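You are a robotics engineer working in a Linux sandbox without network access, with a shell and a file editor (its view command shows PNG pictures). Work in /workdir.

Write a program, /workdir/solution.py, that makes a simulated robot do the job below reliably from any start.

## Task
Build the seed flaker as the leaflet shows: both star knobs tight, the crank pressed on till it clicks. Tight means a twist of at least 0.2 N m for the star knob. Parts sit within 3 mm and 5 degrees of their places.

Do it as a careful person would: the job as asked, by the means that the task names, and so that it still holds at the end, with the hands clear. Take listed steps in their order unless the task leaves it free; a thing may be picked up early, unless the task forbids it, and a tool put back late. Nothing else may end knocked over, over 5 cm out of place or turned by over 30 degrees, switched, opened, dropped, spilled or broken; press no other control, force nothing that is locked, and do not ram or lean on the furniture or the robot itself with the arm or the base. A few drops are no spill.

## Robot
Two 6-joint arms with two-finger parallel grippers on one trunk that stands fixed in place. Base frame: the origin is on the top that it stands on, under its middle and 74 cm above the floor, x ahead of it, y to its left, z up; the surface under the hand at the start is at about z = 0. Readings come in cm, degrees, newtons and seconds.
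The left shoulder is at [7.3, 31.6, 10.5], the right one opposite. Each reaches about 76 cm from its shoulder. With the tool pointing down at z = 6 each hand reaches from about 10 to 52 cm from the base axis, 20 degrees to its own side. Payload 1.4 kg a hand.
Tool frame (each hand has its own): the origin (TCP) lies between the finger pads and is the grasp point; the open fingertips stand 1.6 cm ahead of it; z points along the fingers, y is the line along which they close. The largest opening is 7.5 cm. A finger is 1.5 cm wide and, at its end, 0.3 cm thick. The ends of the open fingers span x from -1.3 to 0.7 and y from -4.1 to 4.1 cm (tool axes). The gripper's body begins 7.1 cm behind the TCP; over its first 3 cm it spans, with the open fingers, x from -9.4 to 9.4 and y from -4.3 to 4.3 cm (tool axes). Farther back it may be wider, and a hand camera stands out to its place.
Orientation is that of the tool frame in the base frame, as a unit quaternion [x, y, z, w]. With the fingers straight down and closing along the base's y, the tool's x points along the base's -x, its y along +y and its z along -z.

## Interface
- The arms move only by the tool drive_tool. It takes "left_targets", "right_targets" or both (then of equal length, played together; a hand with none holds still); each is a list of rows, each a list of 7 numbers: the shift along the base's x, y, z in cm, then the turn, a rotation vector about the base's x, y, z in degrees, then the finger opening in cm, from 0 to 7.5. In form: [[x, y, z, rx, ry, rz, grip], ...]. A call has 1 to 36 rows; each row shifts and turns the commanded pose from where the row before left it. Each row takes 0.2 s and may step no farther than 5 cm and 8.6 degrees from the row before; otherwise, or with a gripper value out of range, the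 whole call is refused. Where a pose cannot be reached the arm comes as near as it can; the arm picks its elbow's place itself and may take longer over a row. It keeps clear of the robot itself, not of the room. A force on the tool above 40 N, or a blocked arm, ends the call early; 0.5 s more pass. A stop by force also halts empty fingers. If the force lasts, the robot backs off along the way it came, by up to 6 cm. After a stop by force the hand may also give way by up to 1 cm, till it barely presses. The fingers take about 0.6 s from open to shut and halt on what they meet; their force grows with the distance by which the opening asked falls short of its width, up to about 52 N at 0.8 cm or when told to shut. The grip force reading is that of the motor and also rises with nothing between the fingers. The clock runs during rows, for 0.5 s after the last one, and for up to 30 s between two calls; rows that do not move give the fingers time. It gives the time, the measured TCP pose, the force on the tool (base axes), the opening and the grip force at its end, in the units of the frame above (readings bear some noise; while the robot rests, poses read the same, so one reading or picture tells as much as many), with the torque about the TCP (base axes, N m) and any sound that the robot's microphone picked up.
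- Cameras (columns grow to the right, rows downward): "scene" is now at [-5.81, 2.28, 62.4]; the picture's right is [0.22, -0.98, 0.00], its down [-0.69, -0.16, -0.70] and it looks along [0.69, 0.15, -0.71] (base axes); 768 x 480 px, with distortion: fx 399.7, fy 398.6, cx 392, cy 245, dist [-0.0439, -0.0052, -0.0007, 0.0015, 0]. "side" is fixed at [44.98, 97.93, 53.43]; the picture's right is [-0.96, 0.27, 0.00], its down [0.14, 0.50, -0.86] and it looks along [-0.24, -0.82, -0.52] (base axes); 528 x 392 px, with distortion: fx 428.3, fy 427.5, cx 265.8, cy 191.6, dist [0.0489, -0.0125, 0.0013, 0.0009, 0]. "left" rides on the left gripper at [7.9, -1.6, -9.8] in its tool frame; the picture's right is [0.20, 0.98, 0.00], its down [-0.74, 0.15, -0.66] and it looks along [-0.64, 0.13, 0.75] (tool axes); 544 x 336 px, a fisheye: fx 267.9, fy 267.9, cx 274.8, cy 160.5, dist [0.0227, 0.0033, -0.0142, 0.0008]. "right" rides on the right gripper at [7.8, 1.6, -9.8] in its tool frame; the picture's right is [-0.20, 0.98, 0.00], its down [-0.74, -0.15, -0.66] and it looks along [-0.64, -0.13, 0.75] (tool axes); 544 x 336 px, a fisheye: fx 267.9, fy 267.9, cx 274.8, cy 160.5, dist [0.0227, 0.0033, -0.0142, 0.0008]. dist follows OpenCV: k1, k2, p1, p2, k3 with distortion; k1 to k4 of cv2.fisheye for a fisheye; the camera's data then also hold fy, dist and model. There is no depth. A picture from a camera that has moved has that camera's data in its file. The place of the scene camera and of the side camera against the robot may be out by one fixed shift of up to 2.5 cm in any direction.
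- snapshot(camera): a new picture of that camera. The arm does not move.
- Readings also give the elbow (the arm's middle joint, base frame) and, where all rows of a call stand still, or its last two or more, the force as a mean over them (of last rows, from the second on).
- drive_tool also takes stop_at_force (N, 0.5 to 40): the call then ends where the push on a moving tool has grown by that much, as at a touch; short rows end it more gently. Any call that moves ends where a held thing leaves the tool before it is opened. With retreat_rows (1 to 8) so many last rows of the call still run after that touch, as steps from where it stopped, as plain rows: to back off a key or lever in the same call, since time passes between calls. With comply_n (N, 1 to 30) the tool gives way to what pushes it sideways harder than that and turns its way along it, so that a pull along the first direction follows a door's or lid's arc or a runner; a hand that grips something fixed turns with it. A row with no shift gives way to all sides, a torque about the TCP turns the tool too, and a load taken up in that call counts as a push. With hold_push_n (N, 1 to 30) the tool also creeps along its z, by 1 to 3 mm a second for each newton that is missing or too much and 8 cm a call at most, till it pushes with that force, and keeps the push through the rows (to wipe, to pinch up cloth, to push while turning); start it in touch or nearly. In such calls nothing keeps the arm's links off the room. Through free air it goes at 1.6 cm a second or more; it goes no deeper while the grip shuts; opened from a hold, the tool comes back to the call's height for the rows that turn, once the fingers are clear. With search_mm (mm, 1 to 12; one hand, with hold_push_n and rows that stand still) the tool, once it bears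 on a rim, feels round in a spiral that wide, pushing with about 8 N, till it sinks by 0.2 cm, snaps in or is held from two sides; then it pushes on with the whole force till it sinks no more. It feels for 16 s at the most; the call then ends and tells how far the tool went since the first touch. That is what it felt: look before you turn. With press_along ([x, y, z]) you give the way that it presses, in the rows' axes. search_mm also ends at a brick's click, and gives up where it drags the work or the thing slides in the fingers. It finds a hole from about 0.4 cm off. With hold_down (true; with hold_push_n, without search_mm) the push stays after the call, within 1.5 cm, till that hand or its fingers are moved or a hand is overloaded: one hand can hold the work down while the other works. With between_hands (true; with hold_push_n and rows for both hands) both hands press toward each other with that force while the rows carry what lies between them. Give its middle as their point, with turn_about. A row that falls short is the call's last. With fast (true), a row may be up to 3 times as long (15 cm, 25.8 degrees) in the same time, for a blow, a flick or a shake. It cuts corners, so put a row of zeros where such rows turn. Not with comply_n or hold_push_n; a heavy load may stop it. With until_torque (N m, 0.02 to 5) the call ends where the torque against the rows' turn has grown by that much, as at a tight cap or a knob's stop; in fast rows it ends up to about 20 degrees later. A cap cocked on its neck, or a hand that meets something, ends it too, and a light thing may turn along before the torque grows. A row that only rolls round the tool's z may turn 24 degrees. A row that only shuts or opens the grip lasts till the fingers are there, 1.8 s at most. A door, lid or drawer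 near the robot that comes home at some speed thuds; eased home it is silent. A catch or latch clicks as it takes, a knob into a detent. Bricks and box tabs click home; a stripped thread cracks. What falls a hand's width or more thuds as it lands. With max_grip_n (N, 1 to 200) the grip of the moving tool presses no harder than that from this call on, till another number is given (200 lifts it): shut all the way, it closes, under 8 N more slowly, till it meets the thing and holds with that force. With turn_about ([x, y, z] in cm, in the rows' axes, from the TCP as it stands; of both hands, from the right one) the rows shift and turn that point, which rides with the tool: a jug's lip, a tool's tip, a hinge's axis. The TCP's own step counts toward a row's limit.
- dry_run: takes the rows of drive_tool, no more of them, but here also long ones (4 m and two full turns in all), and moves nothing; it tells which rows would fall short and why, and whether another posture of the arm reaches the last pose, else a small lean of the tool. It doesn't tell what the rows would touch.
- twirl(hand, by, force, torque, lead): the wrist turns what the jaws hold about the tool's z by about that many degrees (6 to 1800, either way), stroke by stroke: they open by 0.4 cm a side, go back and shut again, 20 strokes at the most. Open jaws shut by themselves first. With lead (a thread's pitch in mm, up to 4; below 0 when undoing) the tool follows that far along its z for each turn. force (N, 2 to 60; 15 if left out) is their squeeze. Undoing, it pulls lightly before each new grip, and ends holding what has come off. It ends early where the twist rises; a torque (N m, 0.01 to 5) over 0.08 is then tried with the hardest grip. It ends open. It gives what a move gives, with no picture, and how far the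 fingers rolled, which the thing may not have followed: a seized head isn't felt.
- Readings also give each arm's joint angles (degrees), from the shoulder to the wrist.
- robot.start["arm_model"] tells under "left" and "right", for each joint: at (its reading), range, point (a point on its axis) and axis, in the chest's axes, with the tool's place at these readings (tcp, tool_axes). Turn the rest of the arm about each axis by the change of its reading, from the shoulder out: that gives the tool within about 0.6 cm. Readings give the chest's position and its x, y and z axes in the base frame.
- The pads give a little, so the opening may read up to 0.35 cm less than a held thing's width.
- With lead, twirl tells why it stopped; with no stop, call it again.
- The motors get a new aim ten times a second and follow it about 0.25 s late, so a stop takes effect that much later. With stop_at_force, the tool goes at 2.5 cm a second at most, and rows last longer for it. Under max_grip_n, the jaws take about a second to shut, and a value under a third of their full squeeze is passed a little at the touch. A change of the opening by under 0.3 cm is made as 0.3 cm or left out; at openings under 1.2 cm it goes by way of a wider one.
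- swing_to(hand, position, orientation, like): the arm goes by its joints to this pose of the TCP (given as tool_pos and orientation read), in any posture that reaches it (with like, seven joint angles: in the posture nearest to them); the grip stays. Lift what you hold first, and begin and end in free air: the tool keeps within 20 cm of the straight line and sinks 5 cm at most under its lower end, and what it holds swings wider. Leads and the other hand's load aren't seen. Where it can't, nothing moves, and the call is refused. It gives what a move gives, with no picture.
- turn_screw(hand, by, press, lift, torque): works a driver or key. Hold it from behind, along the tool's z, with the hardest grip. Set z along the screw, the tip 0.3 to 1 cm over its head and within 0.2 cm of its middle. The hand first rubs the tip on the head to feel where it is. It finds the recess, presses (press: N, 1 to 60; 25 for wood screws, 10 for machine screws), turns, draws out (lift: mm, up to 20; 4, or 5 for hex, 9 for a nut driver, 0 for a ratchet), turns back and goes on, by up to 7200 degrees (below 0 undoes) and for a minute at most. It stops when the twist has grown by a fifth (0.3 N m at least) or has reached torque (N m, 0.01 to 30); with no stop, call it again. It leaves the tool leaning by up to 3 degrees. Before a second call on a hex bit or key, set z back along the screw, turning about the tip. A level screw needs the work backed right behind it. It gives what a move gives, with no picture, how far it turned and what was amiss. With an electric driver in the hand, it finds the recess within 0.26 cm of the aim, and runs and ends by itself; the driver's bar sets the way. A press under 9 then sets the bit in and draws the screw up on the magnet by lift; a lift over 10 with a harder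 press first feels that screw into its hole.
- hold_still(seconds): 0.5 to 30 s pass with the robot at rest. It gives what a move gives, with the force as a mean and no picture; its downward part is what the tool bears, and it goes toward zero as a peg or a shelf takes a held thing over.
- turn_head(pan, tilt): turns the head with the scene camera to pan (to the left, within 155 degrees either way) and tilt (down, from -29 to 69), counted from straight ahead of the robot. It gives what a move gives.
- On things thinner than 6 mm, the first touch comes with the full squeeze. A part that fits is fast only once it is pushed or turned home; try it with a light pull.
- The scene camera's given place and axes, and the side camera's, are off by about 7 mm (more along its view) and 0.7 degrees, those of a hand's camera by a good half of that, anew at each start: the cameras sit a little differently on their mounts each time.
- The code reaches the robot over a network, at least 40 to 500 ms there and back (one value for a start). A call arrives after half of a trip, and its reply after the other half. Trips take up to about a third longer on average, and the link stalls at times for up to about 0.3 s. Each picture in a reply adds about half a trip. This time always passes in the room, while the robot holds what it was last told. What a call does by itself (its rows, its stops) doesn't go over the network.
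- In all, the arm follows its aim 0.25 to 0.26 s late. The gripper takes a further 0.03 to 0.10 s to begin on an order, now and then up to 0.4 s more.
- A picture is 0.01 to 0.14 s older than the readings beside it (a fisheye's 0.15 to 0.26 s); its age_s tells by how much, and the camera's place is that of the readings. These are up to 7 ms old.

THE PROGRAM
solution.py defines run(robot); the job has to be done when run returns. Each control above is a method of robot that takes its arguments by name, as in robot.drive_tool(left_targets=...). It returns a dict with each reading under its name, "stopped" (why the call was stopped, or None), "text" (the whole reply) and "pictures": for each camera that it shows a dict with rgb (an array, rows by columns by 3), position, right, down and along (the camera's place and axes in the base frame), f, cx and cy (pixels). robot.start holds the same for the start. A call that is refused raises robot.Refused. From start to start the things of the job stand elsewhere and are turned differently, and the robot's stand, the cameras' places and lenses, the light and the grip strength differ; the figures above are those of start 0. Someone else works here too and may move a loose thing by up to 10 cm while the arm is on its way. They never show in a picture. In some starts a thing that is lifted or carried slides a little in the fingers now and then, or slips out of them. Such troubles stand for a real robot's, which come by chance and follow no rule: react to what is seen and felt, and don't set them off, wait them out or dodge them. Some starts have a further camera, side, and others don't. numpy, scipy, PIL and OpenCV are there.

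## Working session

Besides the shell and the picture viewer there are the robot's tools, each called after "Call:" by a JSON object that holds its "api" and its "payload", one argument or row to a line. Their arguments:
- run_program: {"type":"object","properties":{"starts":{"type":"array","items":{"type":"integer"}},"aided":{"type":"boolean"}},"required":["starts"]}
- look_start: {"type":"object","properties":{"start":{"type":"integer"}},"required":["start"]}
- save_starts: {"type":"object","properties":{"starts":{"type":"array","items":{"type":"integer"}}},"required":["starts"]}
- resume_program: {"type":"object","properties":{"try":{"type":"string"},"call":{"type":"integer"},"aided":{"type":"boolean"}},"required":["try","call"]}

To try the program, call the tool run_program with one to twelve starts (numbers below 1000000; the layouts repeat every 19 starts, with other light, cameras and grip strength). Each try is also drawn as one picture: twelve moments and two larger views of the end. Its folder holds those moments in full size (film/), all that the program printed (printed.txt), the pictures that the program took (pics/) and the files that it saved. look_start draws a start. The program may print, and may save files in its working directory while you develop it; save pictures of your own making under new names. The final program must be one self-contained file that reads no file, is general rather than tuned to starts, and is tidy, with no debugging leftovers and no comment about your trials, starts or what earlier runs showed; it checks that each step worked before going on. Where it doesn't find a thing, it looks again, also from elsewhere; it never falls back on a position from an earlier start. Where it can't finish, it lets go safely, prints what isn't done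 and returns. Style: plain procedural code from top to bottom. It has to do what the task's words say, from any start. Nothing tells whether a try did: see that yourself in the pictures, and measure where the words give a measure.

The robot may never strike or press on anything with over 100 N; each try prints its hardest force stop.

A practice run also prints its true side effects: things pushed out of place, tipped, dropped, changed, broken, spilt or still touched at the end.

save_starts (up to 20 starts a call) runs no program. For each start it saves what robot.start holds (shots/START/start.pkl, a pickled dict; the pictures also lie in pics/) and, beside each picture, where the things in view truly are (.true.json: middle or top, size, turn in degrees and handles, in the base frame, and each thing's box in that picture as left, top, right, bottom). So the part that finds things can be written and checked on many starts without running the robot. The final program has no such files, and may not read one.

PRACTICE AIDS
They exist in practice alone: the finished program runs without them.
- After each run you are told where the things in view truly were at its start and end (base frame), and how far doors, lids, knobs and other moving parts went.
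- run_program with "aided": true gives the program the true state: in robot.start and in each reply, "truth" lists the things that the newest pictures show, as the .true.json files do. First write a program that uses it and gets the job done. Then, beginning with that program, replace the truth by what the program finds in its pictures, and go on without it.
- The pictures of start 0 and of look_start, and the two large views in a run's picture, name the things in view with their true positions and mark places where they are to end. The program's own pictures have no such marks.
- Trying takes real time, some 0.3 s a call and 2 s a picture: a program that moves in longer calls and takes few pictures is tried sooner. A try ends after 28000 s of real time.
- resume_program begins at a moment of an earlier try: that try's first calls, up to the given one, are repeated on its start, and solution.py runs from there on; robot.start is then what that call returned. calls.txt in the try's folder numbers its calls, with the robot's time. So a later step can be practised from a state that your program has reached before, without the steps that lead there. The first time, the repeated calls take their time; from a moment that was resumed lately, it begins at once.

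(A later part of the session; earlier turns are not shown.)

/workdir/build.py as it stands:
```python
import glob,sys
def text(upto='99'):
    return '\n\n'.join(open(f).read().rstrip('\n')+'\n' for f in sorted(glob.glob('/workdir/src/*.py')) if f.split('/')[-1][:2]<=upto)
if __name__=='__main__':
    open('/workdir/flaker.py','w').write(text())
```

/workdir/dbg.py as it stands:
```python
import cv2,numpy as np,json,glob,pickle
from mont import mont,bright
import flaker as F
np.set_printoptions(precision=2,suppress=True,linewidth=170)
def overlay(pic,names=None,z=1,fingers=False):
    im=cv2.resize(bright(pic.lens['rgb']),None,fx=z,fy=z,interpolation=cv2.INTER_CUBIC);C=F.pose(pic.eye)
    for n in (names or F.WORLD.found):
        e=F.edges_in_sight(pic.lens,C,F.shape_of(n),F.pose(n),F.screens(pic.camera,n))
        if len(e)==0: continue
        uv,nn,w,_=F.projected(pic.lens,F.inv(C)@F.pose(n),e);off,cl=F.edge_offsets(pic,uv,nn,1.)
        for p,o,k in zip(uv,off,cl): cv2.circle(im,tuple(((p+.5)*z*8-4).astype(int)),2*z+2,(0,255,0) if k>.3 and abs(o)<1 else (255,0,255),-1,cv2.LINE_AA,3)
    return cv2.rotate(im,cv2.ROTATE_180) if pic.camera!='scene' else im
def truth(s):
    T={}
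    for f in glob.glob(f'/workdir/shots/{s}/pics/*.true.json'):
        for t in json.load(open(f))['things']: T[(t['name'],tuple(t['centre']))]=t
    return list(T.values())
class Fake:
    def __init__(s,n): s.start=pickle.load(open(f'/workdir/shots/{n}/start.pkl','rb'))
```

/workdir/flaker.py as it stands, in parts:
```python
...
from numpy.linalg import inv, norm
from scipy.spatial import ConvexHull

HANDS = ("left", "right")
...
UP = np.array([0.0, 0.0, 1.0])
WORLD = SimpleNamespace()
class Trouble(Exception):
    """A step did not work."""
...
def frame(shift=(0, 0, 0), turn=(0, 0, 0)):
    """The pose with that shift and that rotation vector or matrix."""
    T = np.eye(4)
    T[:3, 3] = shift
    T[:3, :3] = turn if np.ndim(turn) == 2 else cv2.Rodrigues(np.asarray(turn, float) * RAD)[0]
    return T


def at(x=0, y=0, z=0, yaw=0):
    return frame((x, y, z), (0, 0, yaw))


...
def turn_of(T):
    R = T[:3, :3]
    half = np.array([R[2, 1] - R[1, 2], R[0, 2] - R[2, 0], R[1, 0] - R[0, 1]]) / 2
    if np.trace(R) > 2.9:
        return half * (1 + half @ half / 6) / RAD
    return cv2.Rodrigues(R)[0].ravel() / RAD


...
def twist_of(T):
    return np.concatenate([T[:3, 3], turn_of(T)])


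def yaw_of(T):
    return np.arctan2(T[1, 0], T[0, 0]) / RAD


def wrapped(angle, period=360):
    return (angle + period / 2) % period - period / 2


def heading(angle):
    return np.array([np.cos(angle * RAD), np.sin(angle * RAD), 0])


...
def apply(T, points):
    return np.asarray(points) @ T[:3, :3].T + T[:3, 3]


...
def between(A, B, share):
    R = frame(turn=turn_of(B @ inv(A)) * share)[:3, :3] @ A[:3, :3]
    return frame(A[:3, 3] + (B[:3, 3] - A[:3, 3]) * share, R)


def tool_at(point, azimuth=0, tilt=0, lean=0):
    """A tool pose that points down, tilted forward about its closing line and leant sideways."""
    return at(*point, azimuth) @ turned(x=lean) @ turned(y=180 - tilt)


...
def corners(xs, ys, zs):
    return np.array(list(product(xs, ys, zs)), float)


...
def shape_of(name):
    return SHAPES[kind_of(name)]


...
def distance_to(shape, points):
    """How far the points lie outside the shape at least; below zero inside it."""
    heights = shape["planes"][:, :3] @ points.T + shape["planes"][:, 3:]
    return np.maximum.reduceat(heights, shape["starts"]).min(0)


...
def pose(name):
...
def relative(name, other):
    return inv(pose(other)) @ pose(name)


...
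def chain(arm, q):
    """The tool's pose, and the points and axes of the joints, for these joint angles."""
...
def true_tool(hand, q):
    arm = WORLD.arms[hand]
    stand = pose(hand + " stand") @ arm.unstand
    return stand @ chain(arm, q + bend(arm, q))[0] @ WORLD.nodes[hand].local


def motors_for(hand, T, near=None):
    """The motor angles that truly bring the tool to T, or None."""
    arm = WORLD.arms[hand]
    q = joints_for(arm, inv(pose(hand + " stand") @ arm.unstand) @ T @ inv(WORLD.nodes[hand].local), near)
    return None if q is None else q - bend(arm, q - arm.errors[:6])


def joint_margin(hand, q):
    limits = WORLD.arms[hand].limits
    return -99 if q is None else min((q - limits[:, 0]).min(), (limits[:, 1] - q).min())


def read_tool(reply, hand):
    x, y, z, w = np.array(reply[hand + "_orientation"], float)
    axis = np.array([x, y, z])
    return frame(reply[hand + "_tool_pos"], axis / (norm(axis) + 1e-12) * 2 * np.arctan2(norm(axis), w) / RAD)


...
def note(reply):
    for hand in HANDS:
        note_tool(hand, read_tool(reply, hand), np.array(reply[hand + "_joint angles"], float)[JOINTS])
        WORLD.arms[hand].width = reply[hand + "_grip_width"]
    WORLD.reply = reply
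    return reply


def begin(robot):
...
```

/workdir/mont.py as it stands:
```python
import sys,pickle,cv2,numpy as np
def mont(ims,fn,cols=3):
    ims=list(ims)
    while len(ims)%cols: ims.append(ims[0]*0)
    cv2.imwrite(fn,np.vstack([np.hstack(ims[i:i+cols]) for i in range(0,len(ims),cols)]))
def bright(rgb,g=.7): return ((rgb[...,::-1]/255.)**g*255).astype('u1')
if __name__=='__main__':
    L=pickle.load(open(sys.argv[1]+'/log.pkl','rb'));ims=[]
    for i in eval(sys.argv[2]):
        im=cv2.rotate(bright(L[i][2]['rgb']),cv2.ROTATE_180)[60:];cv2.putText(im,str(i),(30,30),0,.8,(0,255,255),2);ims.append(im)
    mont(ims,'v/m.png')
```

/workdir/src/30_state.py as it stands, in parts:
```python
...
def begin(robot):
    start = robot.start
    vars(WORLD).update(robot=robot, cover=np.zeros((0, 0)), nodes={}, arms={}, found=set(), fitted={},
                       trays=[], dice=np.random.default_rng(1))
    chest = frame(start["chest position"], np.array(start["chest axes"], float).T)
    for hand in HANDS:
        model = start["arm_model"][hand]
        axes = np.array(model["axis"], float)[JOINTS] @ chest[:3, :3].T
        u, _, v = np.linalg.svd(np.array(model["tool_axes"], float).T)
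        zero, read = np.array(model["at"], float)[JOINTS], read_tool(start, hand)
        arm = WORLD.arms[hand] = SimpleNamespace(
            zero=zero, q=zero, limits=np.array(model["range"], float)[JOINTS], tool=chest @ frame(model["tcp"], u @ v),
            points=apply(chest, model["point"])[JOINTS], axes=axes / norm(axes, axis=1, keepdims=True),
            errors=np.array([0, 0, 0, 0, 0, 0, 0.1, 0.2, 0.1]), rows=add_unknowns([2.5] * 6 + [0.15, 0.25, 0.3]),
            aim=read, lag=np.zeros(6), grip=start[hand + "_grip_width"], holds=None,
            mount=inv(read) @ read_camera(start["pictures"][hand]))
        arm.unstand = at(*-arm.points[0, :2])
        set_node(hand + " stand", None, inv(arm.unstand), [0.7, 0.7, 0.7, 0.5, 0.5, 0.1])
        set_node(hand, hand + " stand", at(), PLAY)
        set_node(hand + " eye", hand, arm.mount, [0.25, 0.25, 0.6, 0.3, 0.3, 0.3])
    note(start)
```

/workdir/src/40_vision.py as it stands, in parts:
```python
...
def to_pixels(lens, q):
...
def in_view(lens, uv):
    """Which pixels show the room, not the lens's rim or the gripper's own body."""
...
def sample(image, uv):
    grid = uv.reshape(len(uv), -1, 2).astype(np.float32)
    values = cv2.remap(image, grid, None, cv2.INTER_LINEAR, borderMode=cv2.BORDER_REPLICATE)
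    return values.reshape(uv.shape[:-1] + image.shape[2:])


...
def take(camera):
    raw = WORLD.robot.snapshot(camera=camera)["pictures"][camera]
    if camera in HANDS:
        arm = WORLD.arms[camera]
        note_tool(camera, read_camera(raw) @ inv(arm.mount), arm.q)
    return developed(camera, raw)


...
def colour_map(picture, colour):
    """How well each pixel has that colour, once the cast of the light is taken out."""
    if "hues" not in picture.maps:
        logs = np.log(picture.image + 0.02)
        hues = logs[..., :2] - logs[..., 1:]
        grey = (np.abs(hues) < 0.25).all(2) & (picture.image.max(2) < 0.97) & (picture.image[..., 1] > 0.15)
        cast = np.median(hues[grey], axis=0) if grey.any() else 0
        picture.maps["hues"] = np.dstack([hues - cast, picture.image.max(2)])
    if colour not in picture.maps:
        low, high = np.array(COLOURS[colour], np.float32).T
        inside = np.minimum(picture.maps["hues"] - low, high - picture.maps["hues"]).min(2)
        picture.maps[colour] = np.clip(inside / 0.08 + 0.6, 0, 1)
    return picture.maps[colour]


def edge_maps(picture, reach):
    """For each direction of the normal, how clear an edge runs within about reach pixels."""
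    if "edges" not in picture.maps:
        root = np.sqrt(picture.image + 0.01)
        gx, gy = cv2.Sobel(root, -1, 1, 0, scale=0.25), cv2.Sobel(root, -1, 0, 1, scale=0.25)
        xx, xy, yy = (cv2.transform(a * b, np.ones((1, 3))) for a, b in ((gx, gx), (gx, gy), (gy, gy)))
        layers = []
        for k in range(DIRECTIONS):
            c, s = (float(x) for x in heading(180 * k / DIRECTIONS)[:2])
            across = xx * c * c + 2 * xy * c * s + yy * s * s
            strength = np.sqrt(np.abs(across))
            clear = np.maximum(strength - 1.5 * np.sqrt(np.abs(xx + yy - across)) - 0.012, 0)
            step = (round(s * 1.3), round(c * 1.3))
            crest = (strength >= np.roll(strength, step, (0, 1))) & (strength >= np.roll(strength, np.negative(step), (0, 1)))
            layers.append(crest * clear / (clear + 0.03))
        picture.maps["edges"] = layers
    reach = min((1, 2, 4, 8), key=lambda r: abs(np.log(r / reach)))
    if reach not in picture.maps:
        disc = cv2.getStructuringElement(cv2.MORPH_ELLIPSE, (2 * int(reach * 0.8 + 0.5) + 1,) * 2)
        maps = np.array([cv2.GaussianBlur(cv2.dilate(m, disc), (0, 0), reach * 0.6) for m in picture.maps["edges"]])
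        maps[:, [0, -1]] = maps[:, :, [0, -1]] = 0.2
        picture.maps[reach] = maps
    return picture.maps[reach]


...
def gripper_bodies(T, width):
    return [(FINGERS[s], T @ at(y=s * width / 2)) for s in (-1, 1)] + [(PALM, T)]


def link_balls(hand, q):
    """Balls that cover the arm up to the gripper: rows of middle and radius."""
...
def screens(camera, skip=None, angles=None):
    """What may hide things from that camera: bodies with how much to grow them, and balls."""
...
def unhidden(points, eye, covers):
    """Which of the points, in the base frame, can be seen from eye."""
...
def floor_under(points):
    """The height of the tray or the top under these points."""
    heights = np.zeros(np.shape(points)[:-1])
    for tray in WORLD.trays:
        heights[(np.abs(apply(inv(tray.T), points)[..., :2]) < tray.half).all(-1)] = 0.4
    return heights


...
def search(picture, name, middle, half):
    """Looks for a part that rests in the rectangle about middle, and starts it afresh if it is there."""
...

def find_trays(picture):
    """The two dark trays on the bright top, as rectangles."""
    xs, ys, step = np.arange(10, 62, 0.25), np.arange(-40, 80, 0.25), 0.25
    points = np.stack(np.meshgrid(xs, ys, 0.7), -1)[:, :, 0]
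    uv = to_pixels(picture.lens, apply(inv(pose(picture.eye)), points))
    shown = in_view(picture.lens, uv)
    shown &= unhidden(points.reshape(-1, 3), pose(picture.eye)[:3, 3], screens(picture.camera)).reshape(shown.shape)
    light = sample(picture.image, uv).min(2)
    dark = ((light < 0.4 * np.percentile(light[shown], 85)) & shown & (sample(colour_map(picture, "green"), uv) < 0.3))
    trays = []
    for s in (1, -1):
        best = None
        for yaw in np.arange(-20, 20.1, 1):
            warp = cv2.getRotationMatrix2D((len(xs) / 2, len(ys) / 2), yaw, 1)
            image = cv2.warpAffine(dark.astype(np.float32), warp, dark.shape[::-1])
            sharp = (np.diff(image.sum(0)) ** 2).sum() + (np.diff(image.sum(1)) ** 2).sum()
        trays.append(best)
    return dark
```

View /workdir/v/m.png

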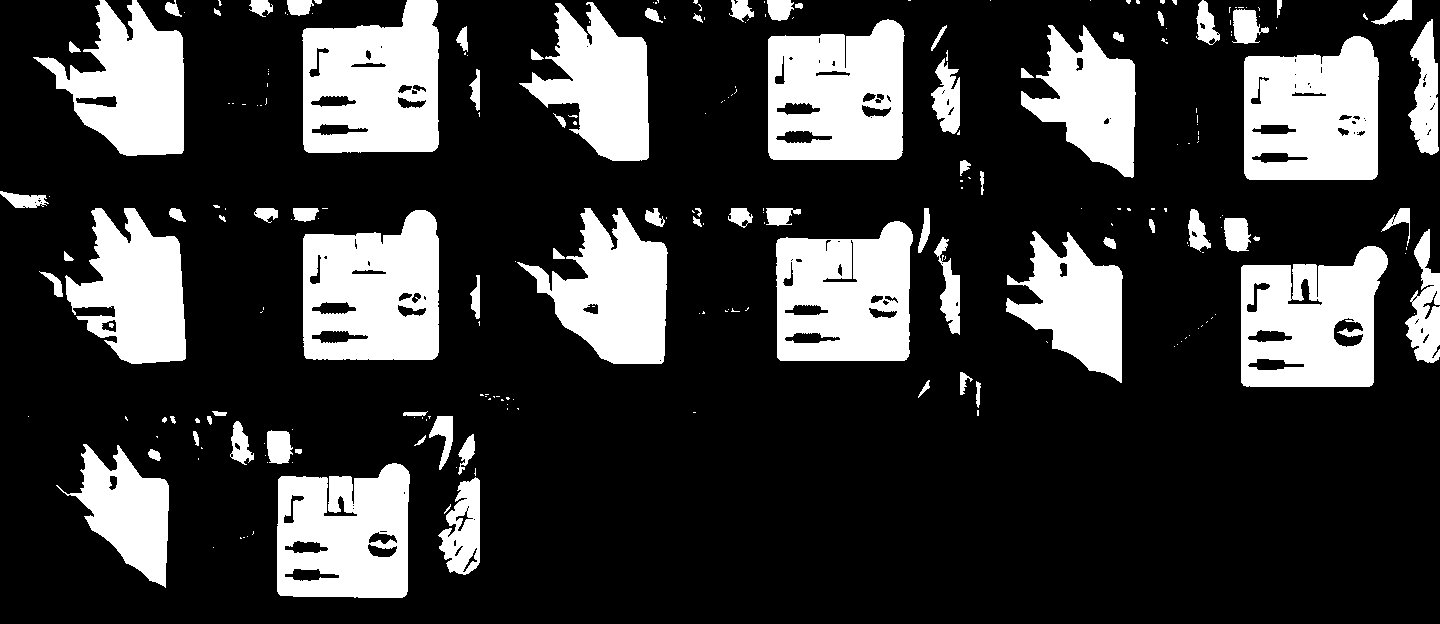

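```bash
cd /workdir; df -h . /tmp | cat; python3 - <<'E'
import re
s=open('src/40_vision.py').read()
i=s.index('def find_trays')
s=s[:i]+'''def find_trays(picture):
    """The two dark trays on the bright top, as rectangles; the left one comes first."""
    xs, ys, eye = np.arange(8, 66, 0.25), np.arange(-45, 85, 0.25), pose(picture.eye)
    points = np.stack(np.meshgrid(xs, ys, 0.7), -1)[:, :, 0]
    uv = to_pixels(picture.lens, apply(inv(eye), points))
    shown = in_view(picture.lens, uv)
    shown[shown] = unhidden(points[shown], eye[:3, 3], screens(picture.camera))
    colours = sample(picture.image, uv)
    white = np.percentile(colours[shown], 80, axis=0)
    dark = ((colours < 0.45 * white).all(2) & (np.ptp(np.log(colours / white + 0.02), axis=2) < 0.3) & shown)
    dark = cv2.morphologyEx(dark.astype(np.uint8), cv2.MORPH_OPEN, np.ones((5, 5)))
    count, labels, stats, middles = cv2.connectedComponentsWithStats(dark)
    trays = []
    for i in sorted(range(1, count), key=lambda i: -stats[i, cv2.CC_STAT_AREA]):
        middle, size, yaw = cv2.minAreaRect(points[labels == i][:, :2].astype(np.float32))
        if len(trays) < 2 and 18 < min(size) and max(size) < 45:
            size = size if abs(wrapped(yaw, 180)) < 45 else size[::-1]
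            trays.append(SimpleNamespace(T=at(*middle, 0, wrapped(yaw, 90)), half=np.array(size) / 2 + 0.2))
    return sorted(trays, key=lambda tray: -tray.T[1, 3])
'''
open('src/40_vision.py','w').write(s)
s=open('src/10_geometry.py').read()
s=s.replace('from scipy.spatial import','from scipy.sparse.csgraph import dijkstra\nfrom scipy.spatial import')
open('src/10_geometry.py','w').write(s)
E
cat > src/50_motion.py <<'E'
# ------------------------------------------------------------------------------------------ moving
# Goals are motor angles. The joints trail their aims by an amount that is learnt on the way, and
# they stop at the same place only when they come in the same way: that is what settle is for.

BACK_OFF = np.array([1.8, -1.8, -1.8, 1.8, 1.8, 1.8])
EASING = (1, 1, 0.5, 0.25, 0.12, 0.06, 0.025, 0, 0)
MAST = np.array([[0, 0, z, 6.5] for z in range(0, 60, 7)], float)


def other(hand):
    return HANDS[hand == "left"]


def rows_to(arm, aims):
    rows = []
    for aim in aims:
        step = np.concatenate([aim[:3, 3] - arm.aim[:3, 3], turn_of(aim[:3, :3] @ arm.aim[:3, :3].T)])
        count = int(max(norm(step[:3]) / 4.9, norm(step[3:]) / 8.5)) + 1
        rows += [[float(x) for x in step / count] + [float(arm.grip)]] * count
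        arm.aim = aim
    return rows


def drive(hand, aims, **options):
    """Sends the tool through these aims, a row each; tells why it stopped, or None."""
    arm = WORLD.arms[hand]
    rows = rows_to(arm, aims)
    for first in range(0, len(rows), 36):
        reply = note(WORLD.robot.drive_tool(**{hand + "_targets": rows[first:first + 36]}, **options))
        stopped = reply["stopped"] or next((key for key in reply if "out of reach" in key), None)
        if stopped:
            arm.aim = read_tool(reply, hand)
            return stopped
    return None


def play(hand, path, **options):
    arm = WORLD.arms[hand]
    return drive(hand, [chain(arm, q - arm.lag)[0] for q in path], **options)


def set_grip(hand, width, **options):
    arm = WORLD.arms[hand]
    arm.grip = float(np.clip(width, 0, 7.5))
    drive(hand, [arm.aim], **options)
    return arm.width


def gap(a, Ta, b, Tb):
    """About how far two shapes are apart."""
    apart = norm(apply(Ta, a["middle"]) - apply(Tb, b["middle"])) - a["radius"] - b["radius"]
    if apart > 2:
        return apart
    T = inv(Ta) @ Tb
    return min(distance_to(a, apply(T, b["points"])).min(), distance_to(b, apply(inv(T), a["points"])).min())


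def surroundings(hand, skip=(), other_at=None):
    """What that hand has to keep clear of: the parts, and the other arm as it stands or at given angles."""
    skip = set(skip) | {WORLD.arms[hand].holds}
    bodies = [(shape_of(name), pose(name), 0) for name in sorted(WORLD.found - skip)]
    balls = [MAST]
    for q in [WORLD.arms[other(hand)].q] if other_at is None else other_at:
        bodies += [(shape, T, 1.0) for shape, T in gripper_bodies(true_tool(other(hand), q), WORLD.arms[other(hand)].width)]
        balls.append(link_balls(other(hand), q))
    middles = np.array([apply(T, shape["middle"]) for shape, T, _ in bodies]).reshape(-1, 3)
    return bodies, middles, np.array([shape["radius"] for shape, _, _ in bodies]), np.vstack(balls)


def clearance(hand, q, around, width=None, load=None):
    """The least room that the arm and its load (shape, pose in the tool) have at these motor angles."""
    bodies, middles, radii, balls = around
    tool, links = true_tool(hand, q), link_balls(hand, q)
    own = gripper_bodies(tool, WORLD.arms[hand].width if width is None else width)
    own += [(load[0], tool @ load[1])] if load else []
    rear = max([tray.T[0, 3] + tray.half[0] for tray in WORLD.trays], default=60)
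    room = min(4, (norm(links[:, None, :3] - balls[:, :3], axis=2) - links[:, 3:] - balls[:, 3]).min(),
               (links[5:, 2] - links[5:, 3]).min())
    for i in np.nonzero((norm(links[5:, None, :3] - middles, axis=2) - links[5:, 3:] - radii).min(0) < room)[0]:
        shape, T, _ = bodies[i]
        room = min(room, (distance_to(shape, apply(inv(T), links[5:, :3])) - links[5:, 3]).min() + 1)
    near = np.vstack([balls, links[:4]])
    for shape, T in own:
        points = apply(T, shape["points"])
        room = min(room, (points[:, 2] - floor_under(points)).min(), (rear + 4 + 0.25 * points[:, 2] - points[:, 0]).min(),
                   (distance_to(shape, apply(inv(T), near[:, :3])) - near[:, 3]).min() + 1)
        for i in np.nonzero(norm(middles - apply(T, shape["middle"]), axis=1) - radii - shape["radius"] < room)[0]:
            room = min(room, gap(shape, T, *bodies[i][:2]) - bodies[i][2])
    return room


def load_of(hand):
    name = WORLD.arms[hand].holds
    return name and (shape_of(name), relative(name, hand))


def sweep(hand, a, b):
    """About how far any point of the hand or its load goes from a to b."""
    arm = WORLD.arms[hand]
    A, B = chain(arm, a)[0], chain(arm, b)[0]
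    return norm(A[:3, 3] - B[:3, 3]) + 0.2 * norm(turn_of(inv(A) @ B)) + 0.03 * norm(a - b)


def route(hand, goal, around):
    """Motor angles to go through on a clear way to goal: a road map whose roads are checked as needed."""
    start, load = WORLD.arms[hand].q, load_of(hand)
    stops = [start, goal]
    rooms = [clearance(hand, q, around, load=load) for q in stops]

    def passable(i, j):
        length, done = sweep(hand, stops[i], stops[j]) + 1e-6, min(max(rooms[i] - 0.5, 0.7), 3)
        while done < length:
            room = clearance(hand, stops[i] + (stops[j] - stops[i]) * done / length, around, load=load)
            if room < min(1.8, rooms[i] - 0.15 + 0.12 * done, rooms[j] - 0.15 + 0.12 * (length - done)):
                return False
            done += max(0.8, room)
        return True

    verdicts = {}
    for extra in (0, 25, 40, 80):
        for _ in range(extra):
            q = start + (goal - start) * np.clip(WORLD.dice.uniform(-0.5, 1.5), 0, 1)
            q = q + WORLD.dice.uniform(0.2, 1.3) * WORLD.dice.normal((0, -14, -14, 5, 0, 0), (12, 12, 14, 14, 6, 12))
            room = clearance(hand, q, around, load=load) if joint_margin(hand, q) > 2 else 0
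            if room > 1.8:
                stops.append(q)
                rooms.append(room)
        costs = norm((np.array(stops)[:, None] - np.array(stops)) * (1, 1, 1, 0.7, 0.7, 0.5), axis=2) + 5
        while True:
            for road in (road for road, clear in verdicts.items() if not clear):
                costs[road] = costs[road[::-1]] = 0
            before = dijkstra(costs, indices=1, return_predecessors=True)[1]
            if before[0] < 0:
                break
            way = [0]
            while way[-1] != 1:
                way.append(before[way[-1]])
            for road in zip(way, way[1:]):
                if road not in verdicts:
                    verdicts[road] = passable(*road)
                if not verdicts[road]:
                    break
            else:
                return [stops[i] for i in way]
    raise Trouble(f"the {hand} arm finds no clear way")


def paced(hand, stops):
    """Rows along the stops that start and end gently."""
    arm, path = WORLD.arms[hand], []
    for a, b in zip(stops, stops[1:]):
        poses = [chain(arm, a + (b - a) * s)[0] for s in np.linspace(0, 1, 5)]
        steps = np.array([twist_of(inv(A) @ B) for A, B in zip(poses, poses[1:])])
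        count = int(4 * max(norm(steps[:, :3], axis=1).max() / 3.5, norm(steps[:, 3:], axis=1).max() / 7.8)) + 1
        shares = np.r_[0.4, np.arange(count) + 1, count + 0.6, count + 0.8] / (count + 0.8)
        path += [a + (b - a) * s for s in shares]
    return path


def travel(hand, goal, skip=(), exact=False):
    """Goes to these motor angles by a clear way; exact settles there."""
    end = goal + BACK_OFF if exact else goal
    path = paced(hand, route(hand, end, surroundings(hand, skip)))
    if exact:
        return settle(hand, goal, path)
    stopped = play(hand, path + [goal])
    if stopped:
        raise Trouble(f"the {hand} arm was stopped on its way: {stopped}")


def settle(hand, goal, lead_in=(), back_off=BACK_OFF):
    """Comes to rest at these motor angles, always from the same side, and learns how far the joints trail."""
    arm = WORLD.arms[hand]
    stopped = play(hand, list(lead_in) + [goal + back_off * share for share in EASING[bool(len(lead_in)):]])
    if stopped:
        raise Trouble(f"the {hand} arm was stopped on its way: {stopped}")
    arm.lag = np.clip(arm.lag + arm.q - goal, -4, 4)


def straight(hand, A, B, step=1.0):
    """Motor angles along the straight line from one tool pose to another, or None."""
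    change, path = twist_of(inv(A) @ B), []
    count = int(max(norm(change[:3]) / step, norm(change[3:]) / 4)) + 1
    for i in range(count):
        q = motors_for(hand, between(A, B, (i + 1) / count), path[-1] if path else None)
        if joint_margin(hand, q) < 0.5:
            raise Trouble(f"the {hand} arm can't reach along its line")
        path.append(q)
    return path


def shift(hand, by, step=1.0, **options):
    """Moves the tool straight by so much; tells why it stopped, or None."""
    path = straight(hand, pose(hand), frame(by) @ pose(hand), step)
    return play(hand, path + path[-1:], **options)


def park(hand):
    """Swings the arm to its own side, out of the cameras' way."""
    arm, side = WORLD.arms[hand], 1 if hand == "left" else -1
    azimuth = 92 if hand == "left" else -20
    travel(hand, motors_for(hand, tool_at(arm.points[0] * (1, 1, 0) + heading(azimuth) * (26 + 5 * side) + 20 * UP, azimuth, 20)))
E
cat > harness.py <<'E'
"""Development wrapper: logs calls and pictures, keeps checkpoints."""
import sys,os,pickle,time,copy
sys.path.insert(0,'/workdir')
import numpy as np, cv2
np.set_printoptions(precision=2,suppress=True,linewidth=170)
class Spy:
    def __init__(s,robot,F,n0=0):
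        s.r=robot;s.start=robot.start;s.Refused=robot.Refused;s.n=n0;s.F=F;s.log=open('log.txt','w');s.t0=time.time();s.tr=0;s.keep=True
    def __getattr__(s,k):
        def f(**a):
            t=time.time();o=getattr(s.r,k)(**a);s.n+=1;s.tr+=time.time()-t
            if k=='snapshot':
                s.say('pic',a['camera'])
            else:
                hs=[h for h in('left','right') if h+'_targets' in a or a.get('hand')==h]
                s.say(k,{x:(len(y) if 'targets' in x else y) for x,y in a.items()},'t=%.0f'%o['time'],*[(o[h+'_tool_pos'],o[h+'_wrist_force'],o[h+'_grip_width']) for h in hs],o['stopped'] or '',
                      {x:y for x,y in o.items() if not x.startswith(('left_','right_','chest','head')) and x not in('time','stopped','text','pictures','truth')} or '')
            return o
        return f
    def say(s,*a): print(s.n,*a,file=s.log,flush=True)
def state(F): return {k:v for k,v in vars(F.WORLD).items() if k not in('robot','reply')}
def attach(robot,F,resume=None,keep=True):
    n0=0
    if resume:
        n0,st=pickle.load(open(resume,'rb'))
    spy=Spy(robot,F,n0);os.makedirs('st',exist_ok=True)
    dev=F.developed
    def developed(camera,raw):
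        p=dev(camera,raw);p.n=spy.n
        if keep: pickle.dump((camera,{**raw,'rgb':cv2.imencode('.png',raw['rgb'])[1]},state(F)),open('st/%04d.pkl'%spy.n,'wb'))
        return p
    F.developed=developed
    def check(tag):
        pickle.dump((spy.n,state(F)),open('ck_%s.pkl'%tag.replace(' ','_'),'wb'));spy.say('CHECK',tag)
    spy.check=check;F.log=spy.say
    if resume:
        vars(F.WORLD).update(st,robot=spy)
    return spy
def load(F,fn):
    camera,raw,st=pickle.load(open(fn,'rb'));raw['rgb']=cv2.imdecode(raw['rgb'],1);vars(F.WORLD).update(st)
    return F.developed(camera,raw)
E
python3 build.py; cat > solution.py <<'E'
import sys;sys.path.insert(0,'/workdir')
import harness,flaker as F
from flaker import *
def run(robot):
    r=harness.attach(robot,F);begin(r)
    park('left');park('right')
    note(r.turn_head(pan=20,tilt=54))
    take('scene')
    for h,s in(('left',1),('right',-1)):
        take(h);set_grip(h,3);take(h);set_grip(h,7.5)
E
```

```text
Filesystem      Size  Used Avail Use% Mounted on
/dev/vda        252G  1.7G   80G   3% /
/dev/vda        252G  1.7G   80G   3% /
```

Call:
{"api": "run_program", "payload": {
  "starts": [1,6,17]
}}

```text
start 1: the program crashed; ended at 0 s after 1 calls; force stops 0; side effects: none; picture: runs/008_start1/film.png
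truly, at the start (base frame, cm): flaker foot middle [39.5, 26.9, 1.3], turned -74.0 degrees; flaker side middle [43.0, 51.4, 7.0], turned -86.0 degrees; guard panel middle [39.8, 60.9, 3.4], turned -86.0 degrees; bearing block middle [31.6, 49.1, 1.9], turned -86.0 degrees; bearing block middle [25.7, 48.7, 1.9], turned -86.0 degrees; flaker side middle [43.4, 44.1, 7.0], turned 94.0 degrees; guard panel middle [45.3, 61.3, 3.4], turned -86.0 degrees; bearing block middle [32.0, 43.3, 1.9], turned -86.0 degrees; bearing block middle [26.0, 42.9, 1.9], turned -86.0 degrees; long roller middle [26.5, 0.6, 2.0], turned 0.0 degrees; short roller middle [33.2, 2.0, 2.0], turned 0.0 degrees; flaker top middle [28.4, 59.4, 1.9], turned -86.0 degrees; seed hopper middle [44.3, -16.4, 3.9], turned -109.0 degrees; hopper lid middle [34.8, -17.0, 2.1], turned -90.0 degrees; flake drawer middle [44.4, -6.0, 2.2], turned -90.0 degrees; star knob middle [26.0, -12.5, 1.2], turned -90.0 degrees
truly, at the end (base frame, cm): flaker foot middle [39.5, 26.9, 1.3], turned -74.0 degrees; flaker side middle [43.0, 51.4, 7.0], turned -86.0 degrees; guard panel middle [39.8, 60.9, 3.4], turned -86.0 degrees; bearing block middle [31.6, 49.1, 1.9], turned -86.0 degrees; bearing block middle [25.7, 48.7, 1.9], turned -86.0 degrees; flaker side middle [43.4, 44.1, 7.0], turned 94.0 degrees; guard panel middle [45.3, 61.3, 3.4], turned -86.0 degrees; bearing block middle [32.0, 43.3, 1.9], turned -86.0 degrees; bearing block middle [26.0, 42.9, 1.9], turned -86.0 degrees; long roller middle [26.5, 0.6, 2.0], turned 0.0 degrees; short roller middle [33.2, 2.0, 2.0], turned 0.0 degrees; flaker top middle [28.4, 59.4, 1.9], turned -86.0 degrees; seed hopper middle [44.3, -16.4, 3.9], turned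 -109.0 degrees; hopper lid middle [34.8, -17.0, 2.1], turned -90.0 degrees; flake drawer middle [44.4, -6.0, 2.2], turned -90.0 degrees; star knob middle [26.0, -12.5, 1.2], turned -90.0 degrees
Traceback (most recent call last):
  File "solution.py", line 6, in run
    park('left');park('right')
    ~~~~^^^^^^^^
  File "/workdir/flaker.py", line 1207, in park
    travel(hand, motors_for(hand, tool_at(arm.points[0] * (1, 1, 0) + heading(azimuth) * (26 + 5 * side) + 20 * UP, azimuth, 20)))
    ~~~~~~^^^^^^^^^^^^^^^^^^^^^^^^^^^^^^^^^^^^^^^^^^^^^^^^^^^^^^^^^^^^^^^^^^^^^^^^^^^^^^^^^^^^^^^^^^^^^^^^^^^^^^^^^^^^^^^^^^^^^^^^
  File "/workdir/flaker.py", line 1171, in travel
    stopped = play(hand, path + [goal])
  File "/workdir/flaker.py", line 1044, in play
    return drive(hand, [chain(arm, q - arm.lag)[0] for q in path], **options)
  File "/workdir/flaker.py", line 1034, in drive
    reply = note(WORLD.robot.drive_tool(**{hand + "_targets": rows[first:first + 36]}, **options))
                 ~~~~~~~~~~~~~~~~~~~~~~^^^^^^^^^^^^^^^^^^^^^^^^^^^^^^^^^^^^^^^^^^^^^^^^^^^^^^^^^^
  File "/workdir/harness.py", line 11, in f
    t=time.time();o=getattr(s.r,k)(**a);s.n+=1;s.tr+=time.time()-t
                    ~~~~~~~~~~~~~~^^^^^
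Refused: 7.51 is not a number from 0 to 7.5

start 6: the program ran to its end; ended at 17 s after 12 calls; force stops 0; side effects: none; picture: runs/008_start6/film.png
truly, at the start (base frame, cm): flaker foot middle [33.0, 27.6, 1.3], turned -175.0 degrees; flaker side middle [39.2, 48.3, 7.0], turned -91.0 degrees; guard panel middle [36.9, 58.1, 3.4], turned -91.0 degrees; bearing block middle [27.7, 47.0, 1.9], turned -91.0 degrees; bearing block middle [21.7, 47.1, 1.9], turned -91.0 degrees; flaker side middle [39.1, 41.8, 7.0], turned 89.0 degrees; guard panel middle [42.4, 58.0, 3.4], turned -91.0 degrees; bearing block middle [27.5, 41.2, 1.9], turned -91.0 degrees; bearing block middle [21.5, 41.3, 1.9], turned -91.0 degrees; long roller middle [21.5, 0.6, 2.0], turned 0.0 degrees; short roller middle [28.2, 2.0, 2.0], turned 0.0 degrees; flaker top middle [25.4, 57.6, 1.9], turned -91.0 degrees; seed hopper middle [42.1, -15.9, 3.9], turned -19.0 degrees; hopper lid middle [29.8, -17.0, 2.1], turned -90.0 degrees; flake drawer middle [39.4, -6.0, 2.2], turned -90.0 degrees; star knob middle [21.0, -12.5, 1.2], turned -90.0 degrees
truly, at the end (base frame, cm): flaker foot middle [33.0, 27.6, 1.3], turned -175.0 degrees; flaker side middle [39.2, 48.3, 7.0], turned -91.0 degrees; guard panel middle [36.9, 58.1, 3.4], turned -91.0 degrees; bearing block middle [27.7, 47.0, 1.9], turned -91.0 degrees; bearing block middle [21.7, 47.1, 1.9], turned -91.0 degrees; flaker side middle [39.1, 41.8, 7.0], turned 89.0 degrees; guard panel middle [42.4, 58.0, 3.4], turned -91.0 degrees; bearing block middle [27.5, 41.2, 1.9], turned -91.0 degrees; bearing block middle [21.5, 41.3, 1.9], turned -91.0 degrees; long roller middle [21.5, 0.6, 2.0],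 turned 0.0 degrees; short roller middle [28.2, 2.0, 2.0], turned 0.0 degrees; flaker top middle [25.4, 57.6, 1.9], turned -91.0 degrees; seed hopper middle [42.1, -15.9, 3.9], turned -19.0 degrees; hopper lid middle [29.8, -17.0, 2.1], turned -90.0 degrees; flake drawer middle [39.4, -6.0, 2.2], turned -90.0 degrees; star knob middle [21.0, -12.5, 1.2], turned -90.0 degrees

start 17: the program crashed; ended at 0 s after 1 calls; force stops 0; side effects: none; picture: runs/008_start17/film.png
truly, at the start (base frame, cm): flaker foot middle [39.1, 31.0, 1.3], turned -102.0 degrees; flaker side middle [44.5, 55.5, 7.0], turned -90.0 degrees; guard panel middle [42.0, 65.2, 3.4], turned -90.0 degrees; bearing block middle [33.0, 54.0, 1.9], turned -90.0 degrees; bearing block middle [27.0, 54.0, 1.9], turned -90.0 degrees; flaker side middle [44.5, 49.0, 7.0], turned 90.0 degrees; guard panel middle [47.5, 65.2, 3.4], turned -90.0 degrees; bearing block middle [33.0, 48.2, 1.9], turned -90.0 degrees; bearing block middle [27.0, 48.2, 1.9], turned -90.0 degrees; long roller middle [26.5, 5.6, 2.0], turned 0.0 degrees; short roller middle [33.2, 7.0, 2.0], turned 0.0 degrees; flaker top middle [30.5, 64.5, 1.9], turned -90.0 degrees; seed hopper middle [47.6, -15.3, 3.9], turned 63.0 degrees; hopper lid middle [34.8, -12.0, 2.1], turned -90.0 degrees; flake drawer middle [44.4, -1.0, 2.2], turned -90.0 degrees; star knob middle [26.0, -7.5, 1.2], turned -90.0 degrees
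truly, at the end (base frame, cm): flaker foot middle [39.1, 31.0, 1.3], turned -102.0 degrees; flaker side middle [44.5, 55.5, 7.0], turned -90.0 degrees; guard panel middle [42.0, 65.2, 3.4], turned -90.0 degrees; bearing block middle [33.0, 54.0, 1.9], turned -90.0 degrees; bearing block middle [27.0, 54.0, 1.9], turned -90.0 degrees; flaker side middle [44.5, 49.0, 7.0], turned 90.0 degrees; guard panel middle [47.5, 65.2, 3.4], turned -90.0 degrees; bearing block middle [33.0, 48.2, 1.9], turned -90.0 degrees; bearing block middle [27.0, 48.2, 1.9], turned -90.0 degrees; long roller middle [26.5, 5.6, 2.0], turned 0.0 degrees; short roller middle [33.2, 7.0, 2.0], turned 0.0 degrees; flaker top middle [30.5, 64.5, 1.9], turned -90.0 degrees; seed hopper middle [47.6, -15.3, 3.9], turned 63.0 degrees; hopper lid middle [34.8, -12.0, 2.1], turned -90.0 degrees; flake drawer middle [44.4, -1.0, 2.2], turned -90.0 degrees; star knob middle [26.0, -7.5, 1.2], turned -90.0 degrees
Traceback (most recent call last):
  File "solution.py", line 6, in run
    park('left');park('right')
    ~~~~^^^^^^^^
  File "/workdir/flaker.py", line 1207, in park
    travel(hand, motors_for(hand, tool_at(arm.points[0] * (1, 1, 0) + heading(azimuth) * (26 + 5 * side) + 20 * UP, azimuth, 20)))
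    ~~~~~~^^^^^^^^^^^^^^^^^^^^^^^^^^^^^^^^^^^^^^^^^^^^^^^^^^^^^^^^^^^^^^^^^^^^^^^^^^^^^^^^^^^^^^^^^^^^^^^^^^^^^^^^^^^^^^^^^^^^^^^^
  File "/workdir/flaker.py", line 1171, in travel
    stopped = play(hand, path + [goal])
  File "/workdir/flaker.py", line 1044, in play
    return drive(hand, [chain(arm, q - arm.lag)[0] for q in path], **options)
  File "/workdir/flaker.py", line 1034, in drive
    reply = note(WORLD.robot.drive_tool(**{hand + "_targets": rows[first:first + 36]}, **options))
                 ~~~~~~~~~~~~~~~~~~~~~~^^^^^^^^^^^^^^^^^^^^^^^^^^^^^^^^^^^^^^^^^^^^^^^^^^^^^^^^^^
  File "/workdir/harness.py", line 11, in f
    t=time.time();o=getattr(s.r,k)(**a);s.n+=1;s.tr+=time.time()-t
                    ~~~~~~~~~~~~~~^^^^^
Refused: 7.51 is not a number from 0 to 7.5
```

```bash
cd /workdir; sed -i 's/grip=start\[hand + "_grip_width"\]/grip=min(7.5, start[hand + "_grip_width"])/' src/30_state.py; python3 build.py; cat runs/008_start6/log.txt; ls runs/008_start6/st; cat > t5.py <<'E'
from dbg import *
import time,harness,sys
p=harness.load(F,sorted(glob.glob('runs/008_start6/st/*'))[0])
W=F.WORLD;W.trays=F.find_trays(p)
for t in W.trays: print(t.T[:2,3],F.yaw_of(t.T),t.half)
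lo=np.min([t.T[:2,3]-t.half for t in W.trays],0)-(6,0);hi=np.max([t.T[:2,3]+t.half for t in W.trays],0)
for n in F.PARTS:
    t=time.time();m=F.search(p,n,(lo+hi)/2,(hi-lo)/2)
    print(n,'%.2f'%m,*((F.pose(n)[:3,3],'%.0f'%F.yaw_of(F.pose(n))) if m else ()),'%.1fs'%(time.time()-t))
cv2.imwrite('v/m.png',overlay(p,z=2))
E
python3 t5.py
```

```text
1 drive_tool {'left_targets': 17} t=4 ([5.08, 61.3, 20.74], [0.7, 1.7, 2.2], 7.5)  {"left joints allow a turn about the tool's z of": [120.0, -120.0]}
2 drive_tool {'right_targets': 10} t=7 ([26.09, -37.08, 20.66], [1.9, 0.6, 1.4], 7.5)  {"right joints allow a turn about the tool's z of": [130.0, -130.0]}
3 turn_head {'pan': 20, 'tilt': 54} t=9  
4 pic scene
5 pic left
6 drive_tool {'left_targets': 1} t=11 ([5.02, 61.25, 20.75], [0.6, 0.5, 0.0], 3.03)  {"left joints allow a turn about the tool's z of": [120.0, -120.0]}
7 pic left
8 drive_tool {'left_targets': 1} t=13 ([5.02, 61.25, 20.75], [-0.3, 0.1, 1.2], 7.49)  {"left joints allow a turn about the tool's z of": [120.0, -120.0]}
9 pic right
10 drive_tool {'right_targets': 1} t=15 ([26.04, -37.12, 20.59], [-0.7, 1.5, 0.1], 3.04)  {"right joints allow a turn about the tool's z of": [130.0, -130.0]}
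11 pic right
12 drive_tool {'right_targets': 1} t=17 ([26.04, -37.12, 20.59], [0.3, 0.4, -0.5], 7.5)  {"right joints allow a turn about the tool's z of": [130.0, -130.0]}
0004.pkl
0005.pkl
0007.pkl
0009.pkl
0011.pkl
[31.88 50.25] 0.0 [15.32 14.45]
[32.25 -8.13] 0.0 [15.45 16.82]
foot 1.58 [32.92 27.08 -0.  ] 4 1.0s
knob 1 1.55 [ 20.61 -19.96   0.4 ] -0 0.1s
knob 2 1.46 [ 20.59 -13.39   0.4 ] -0 0.1s
hopper 1.44 [ 42.18 -16.96   0.4 ] -0 0.2s
side 1 1.47 [38.95 41.41  0.4 ] 89 1.7s
side 2 1.38 [39.02 47.9   0.4 ] -92 1.6s
top 0.00 0.6s
drawer 1.47 [35.65 -6.85  0.4 ] -90 0.9s
lid 1.48 [ 29.67 -18.04   0.4 ] -0 0.3s
block 1 1.26 [27.22 40.75  0.4 ] 79 0.2s
block 2 1.20 [21.15 40.84  0.4 ] 80 0.2s
block 3 1.18 [21.26 46.63  0.4 ] 80 0.2s
block 4 1.21 [27.26 46.51  0.4 ] 80 0.2s
long roller 1.30 [47.74 11.58  1.6 ] -96 3.1s
short roller 0.00 1.4s
crank 1.45 [35.44  6.79  1.48] -91 0.8s
panel 1 1.22 [32.44 19.57 -0.  ] 4 0.9s
panel 2 0.00 0.8s
```

View /workdir/v/m.png

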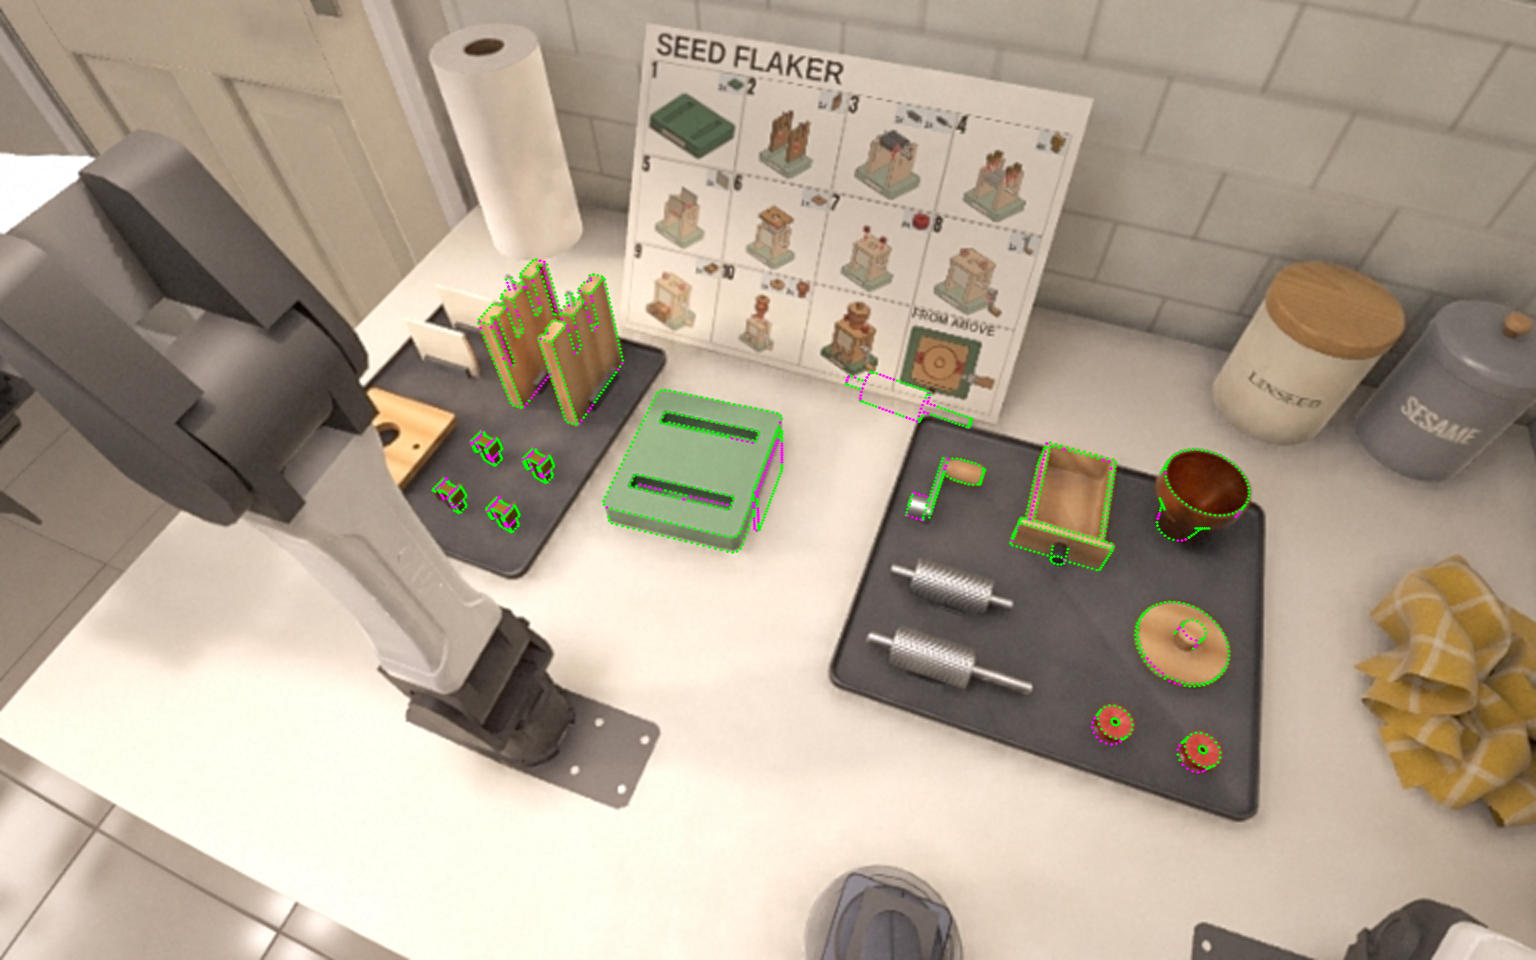

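```bash
cd /workdir; python3 - <<'E'
s=open('src/40_vision.py').read()
s=s.replace('''        picture.maps[colour] = np.clip(inside / 0.08 + 0.6, 0, 1)
''','''        picture.maps[colour] = np.clip(inside / 0.08 + 0.6, 0, 1)
        if colour in ("steel", "cream"):
            picture.maps[colour] *= 0.4 + 0.6 * tray_map(picture)
''')
s=s.replace('''def edge_maps(''','''def tray_map(picture):
    """Where the trays are in the picture: only against them does a pale colour tell much."""
    mask = np.zeros(picture.image.shape[:2], np.float32)
    for tray in WORLD.trays:
        xs, ys = (np.linspace(0.8 - h, h - 0.8, 9) for h in tray.half)
        uv = to_pixels(picture.lens, apply(inv(pose(picture.eye)) @ tray.T, corners(xs, ys, [0.7]))).reshape(9, 9, 2)
        for i, j in product(range(8), repeat=2):
            cell = uv[i:i + 2, j:j + 2].reshape(4, 2)[[0, 1, 3, 2]]
            if np.abs(cell).max() < 1000:
                cv2.fillConvexPoly(mask, cell.astype(np.int32), 1)
    return mask


def edge_maps(''')
open('src/40_vision.py','w').write(s)
s=open('src/50_motion.py').read()
i=s.index('def park')
s=s[:i]+'''def park(hand):
    """Swings the arm to its own side, out of the cameras' way."""
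    azimuth, out, height = (112, 42, 17) if hand == "left" else (-20, 22, 20)
    place = WORLD.arms[hand].points[0] * (1, 1, 0) + heading(azimuth) * out + height * UP
    travel(hand, motors_for(hand, tool_at(place, azimuth, 25)))
'''
open('src/50_motion.py','w').write(s)
s=open('harness.py').read()
s=s.replace("if not x.startswith(('left_','right_','chest','head'))","if not x.startswith(('left_','right_','chest','head')) and 'allow a turn' not in x")
open('harness.py','w').write(s)
E
python3 build.py; python3 t5.py | tail -6
cat > solution.py <<'E'
import sys;sys.path.insert(0,'/workdir')
import harness,flaker as F
from flaker import *
def run(robot):
    r=harness.attach(robot,F);begin(r)
    park('left');park('right')
    note(r.turn_head(pan=20,tilt=54))
    p=take('scene');WORLD.trays=find_trays(p);print(search(p,'foot',(35,22),(15,15)))
    c=pose('foot')[:3,3]
    for h,V in(('left',[((-14,0,15),0,0,7.5),((-14,0,15),0,0,4),((-14,0,15),0,0,1.5),((-8,2,9),-30,10,7.5),((-10,-8,17),30,15,7.5),((-4,6,18),-80,15,7.5)]),
               ('right',[((-14,-12,17),45,25,7.5),((-14,-12,17),45,25,4),((-14,-12,17),45,25,1.5),((-8,-12,16),80,30,7.5),((-16,-6,16),10,25,7.5)])):
        for d,az,t,g in V:
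            q=motors_for(h,tool_at(c+d,az,t))
            if joint_margin(h,q)<2: print('skip',h,d);continue
            WORLD.arms[h].grip=g;travel(h,q)
            if abs(WORLD.arms[h].width-g)>.2: set_grip(h,g)
            take(h)
        park(h)
E
```

```text
block 4 1.21 [27.26 46.51  0.4 ] 80 0.1s
long roller 0.00 1.8s
short roller 0.00 0.7s
crank 1.45 [35.45  6.8   1.48] -91 0.6s
panel 1 1.21 [41.6  57.07  0.4 ] 86 0.5s
panel 2 1.16 [37.32 58.46  0.4 ] 89 0.5s
```

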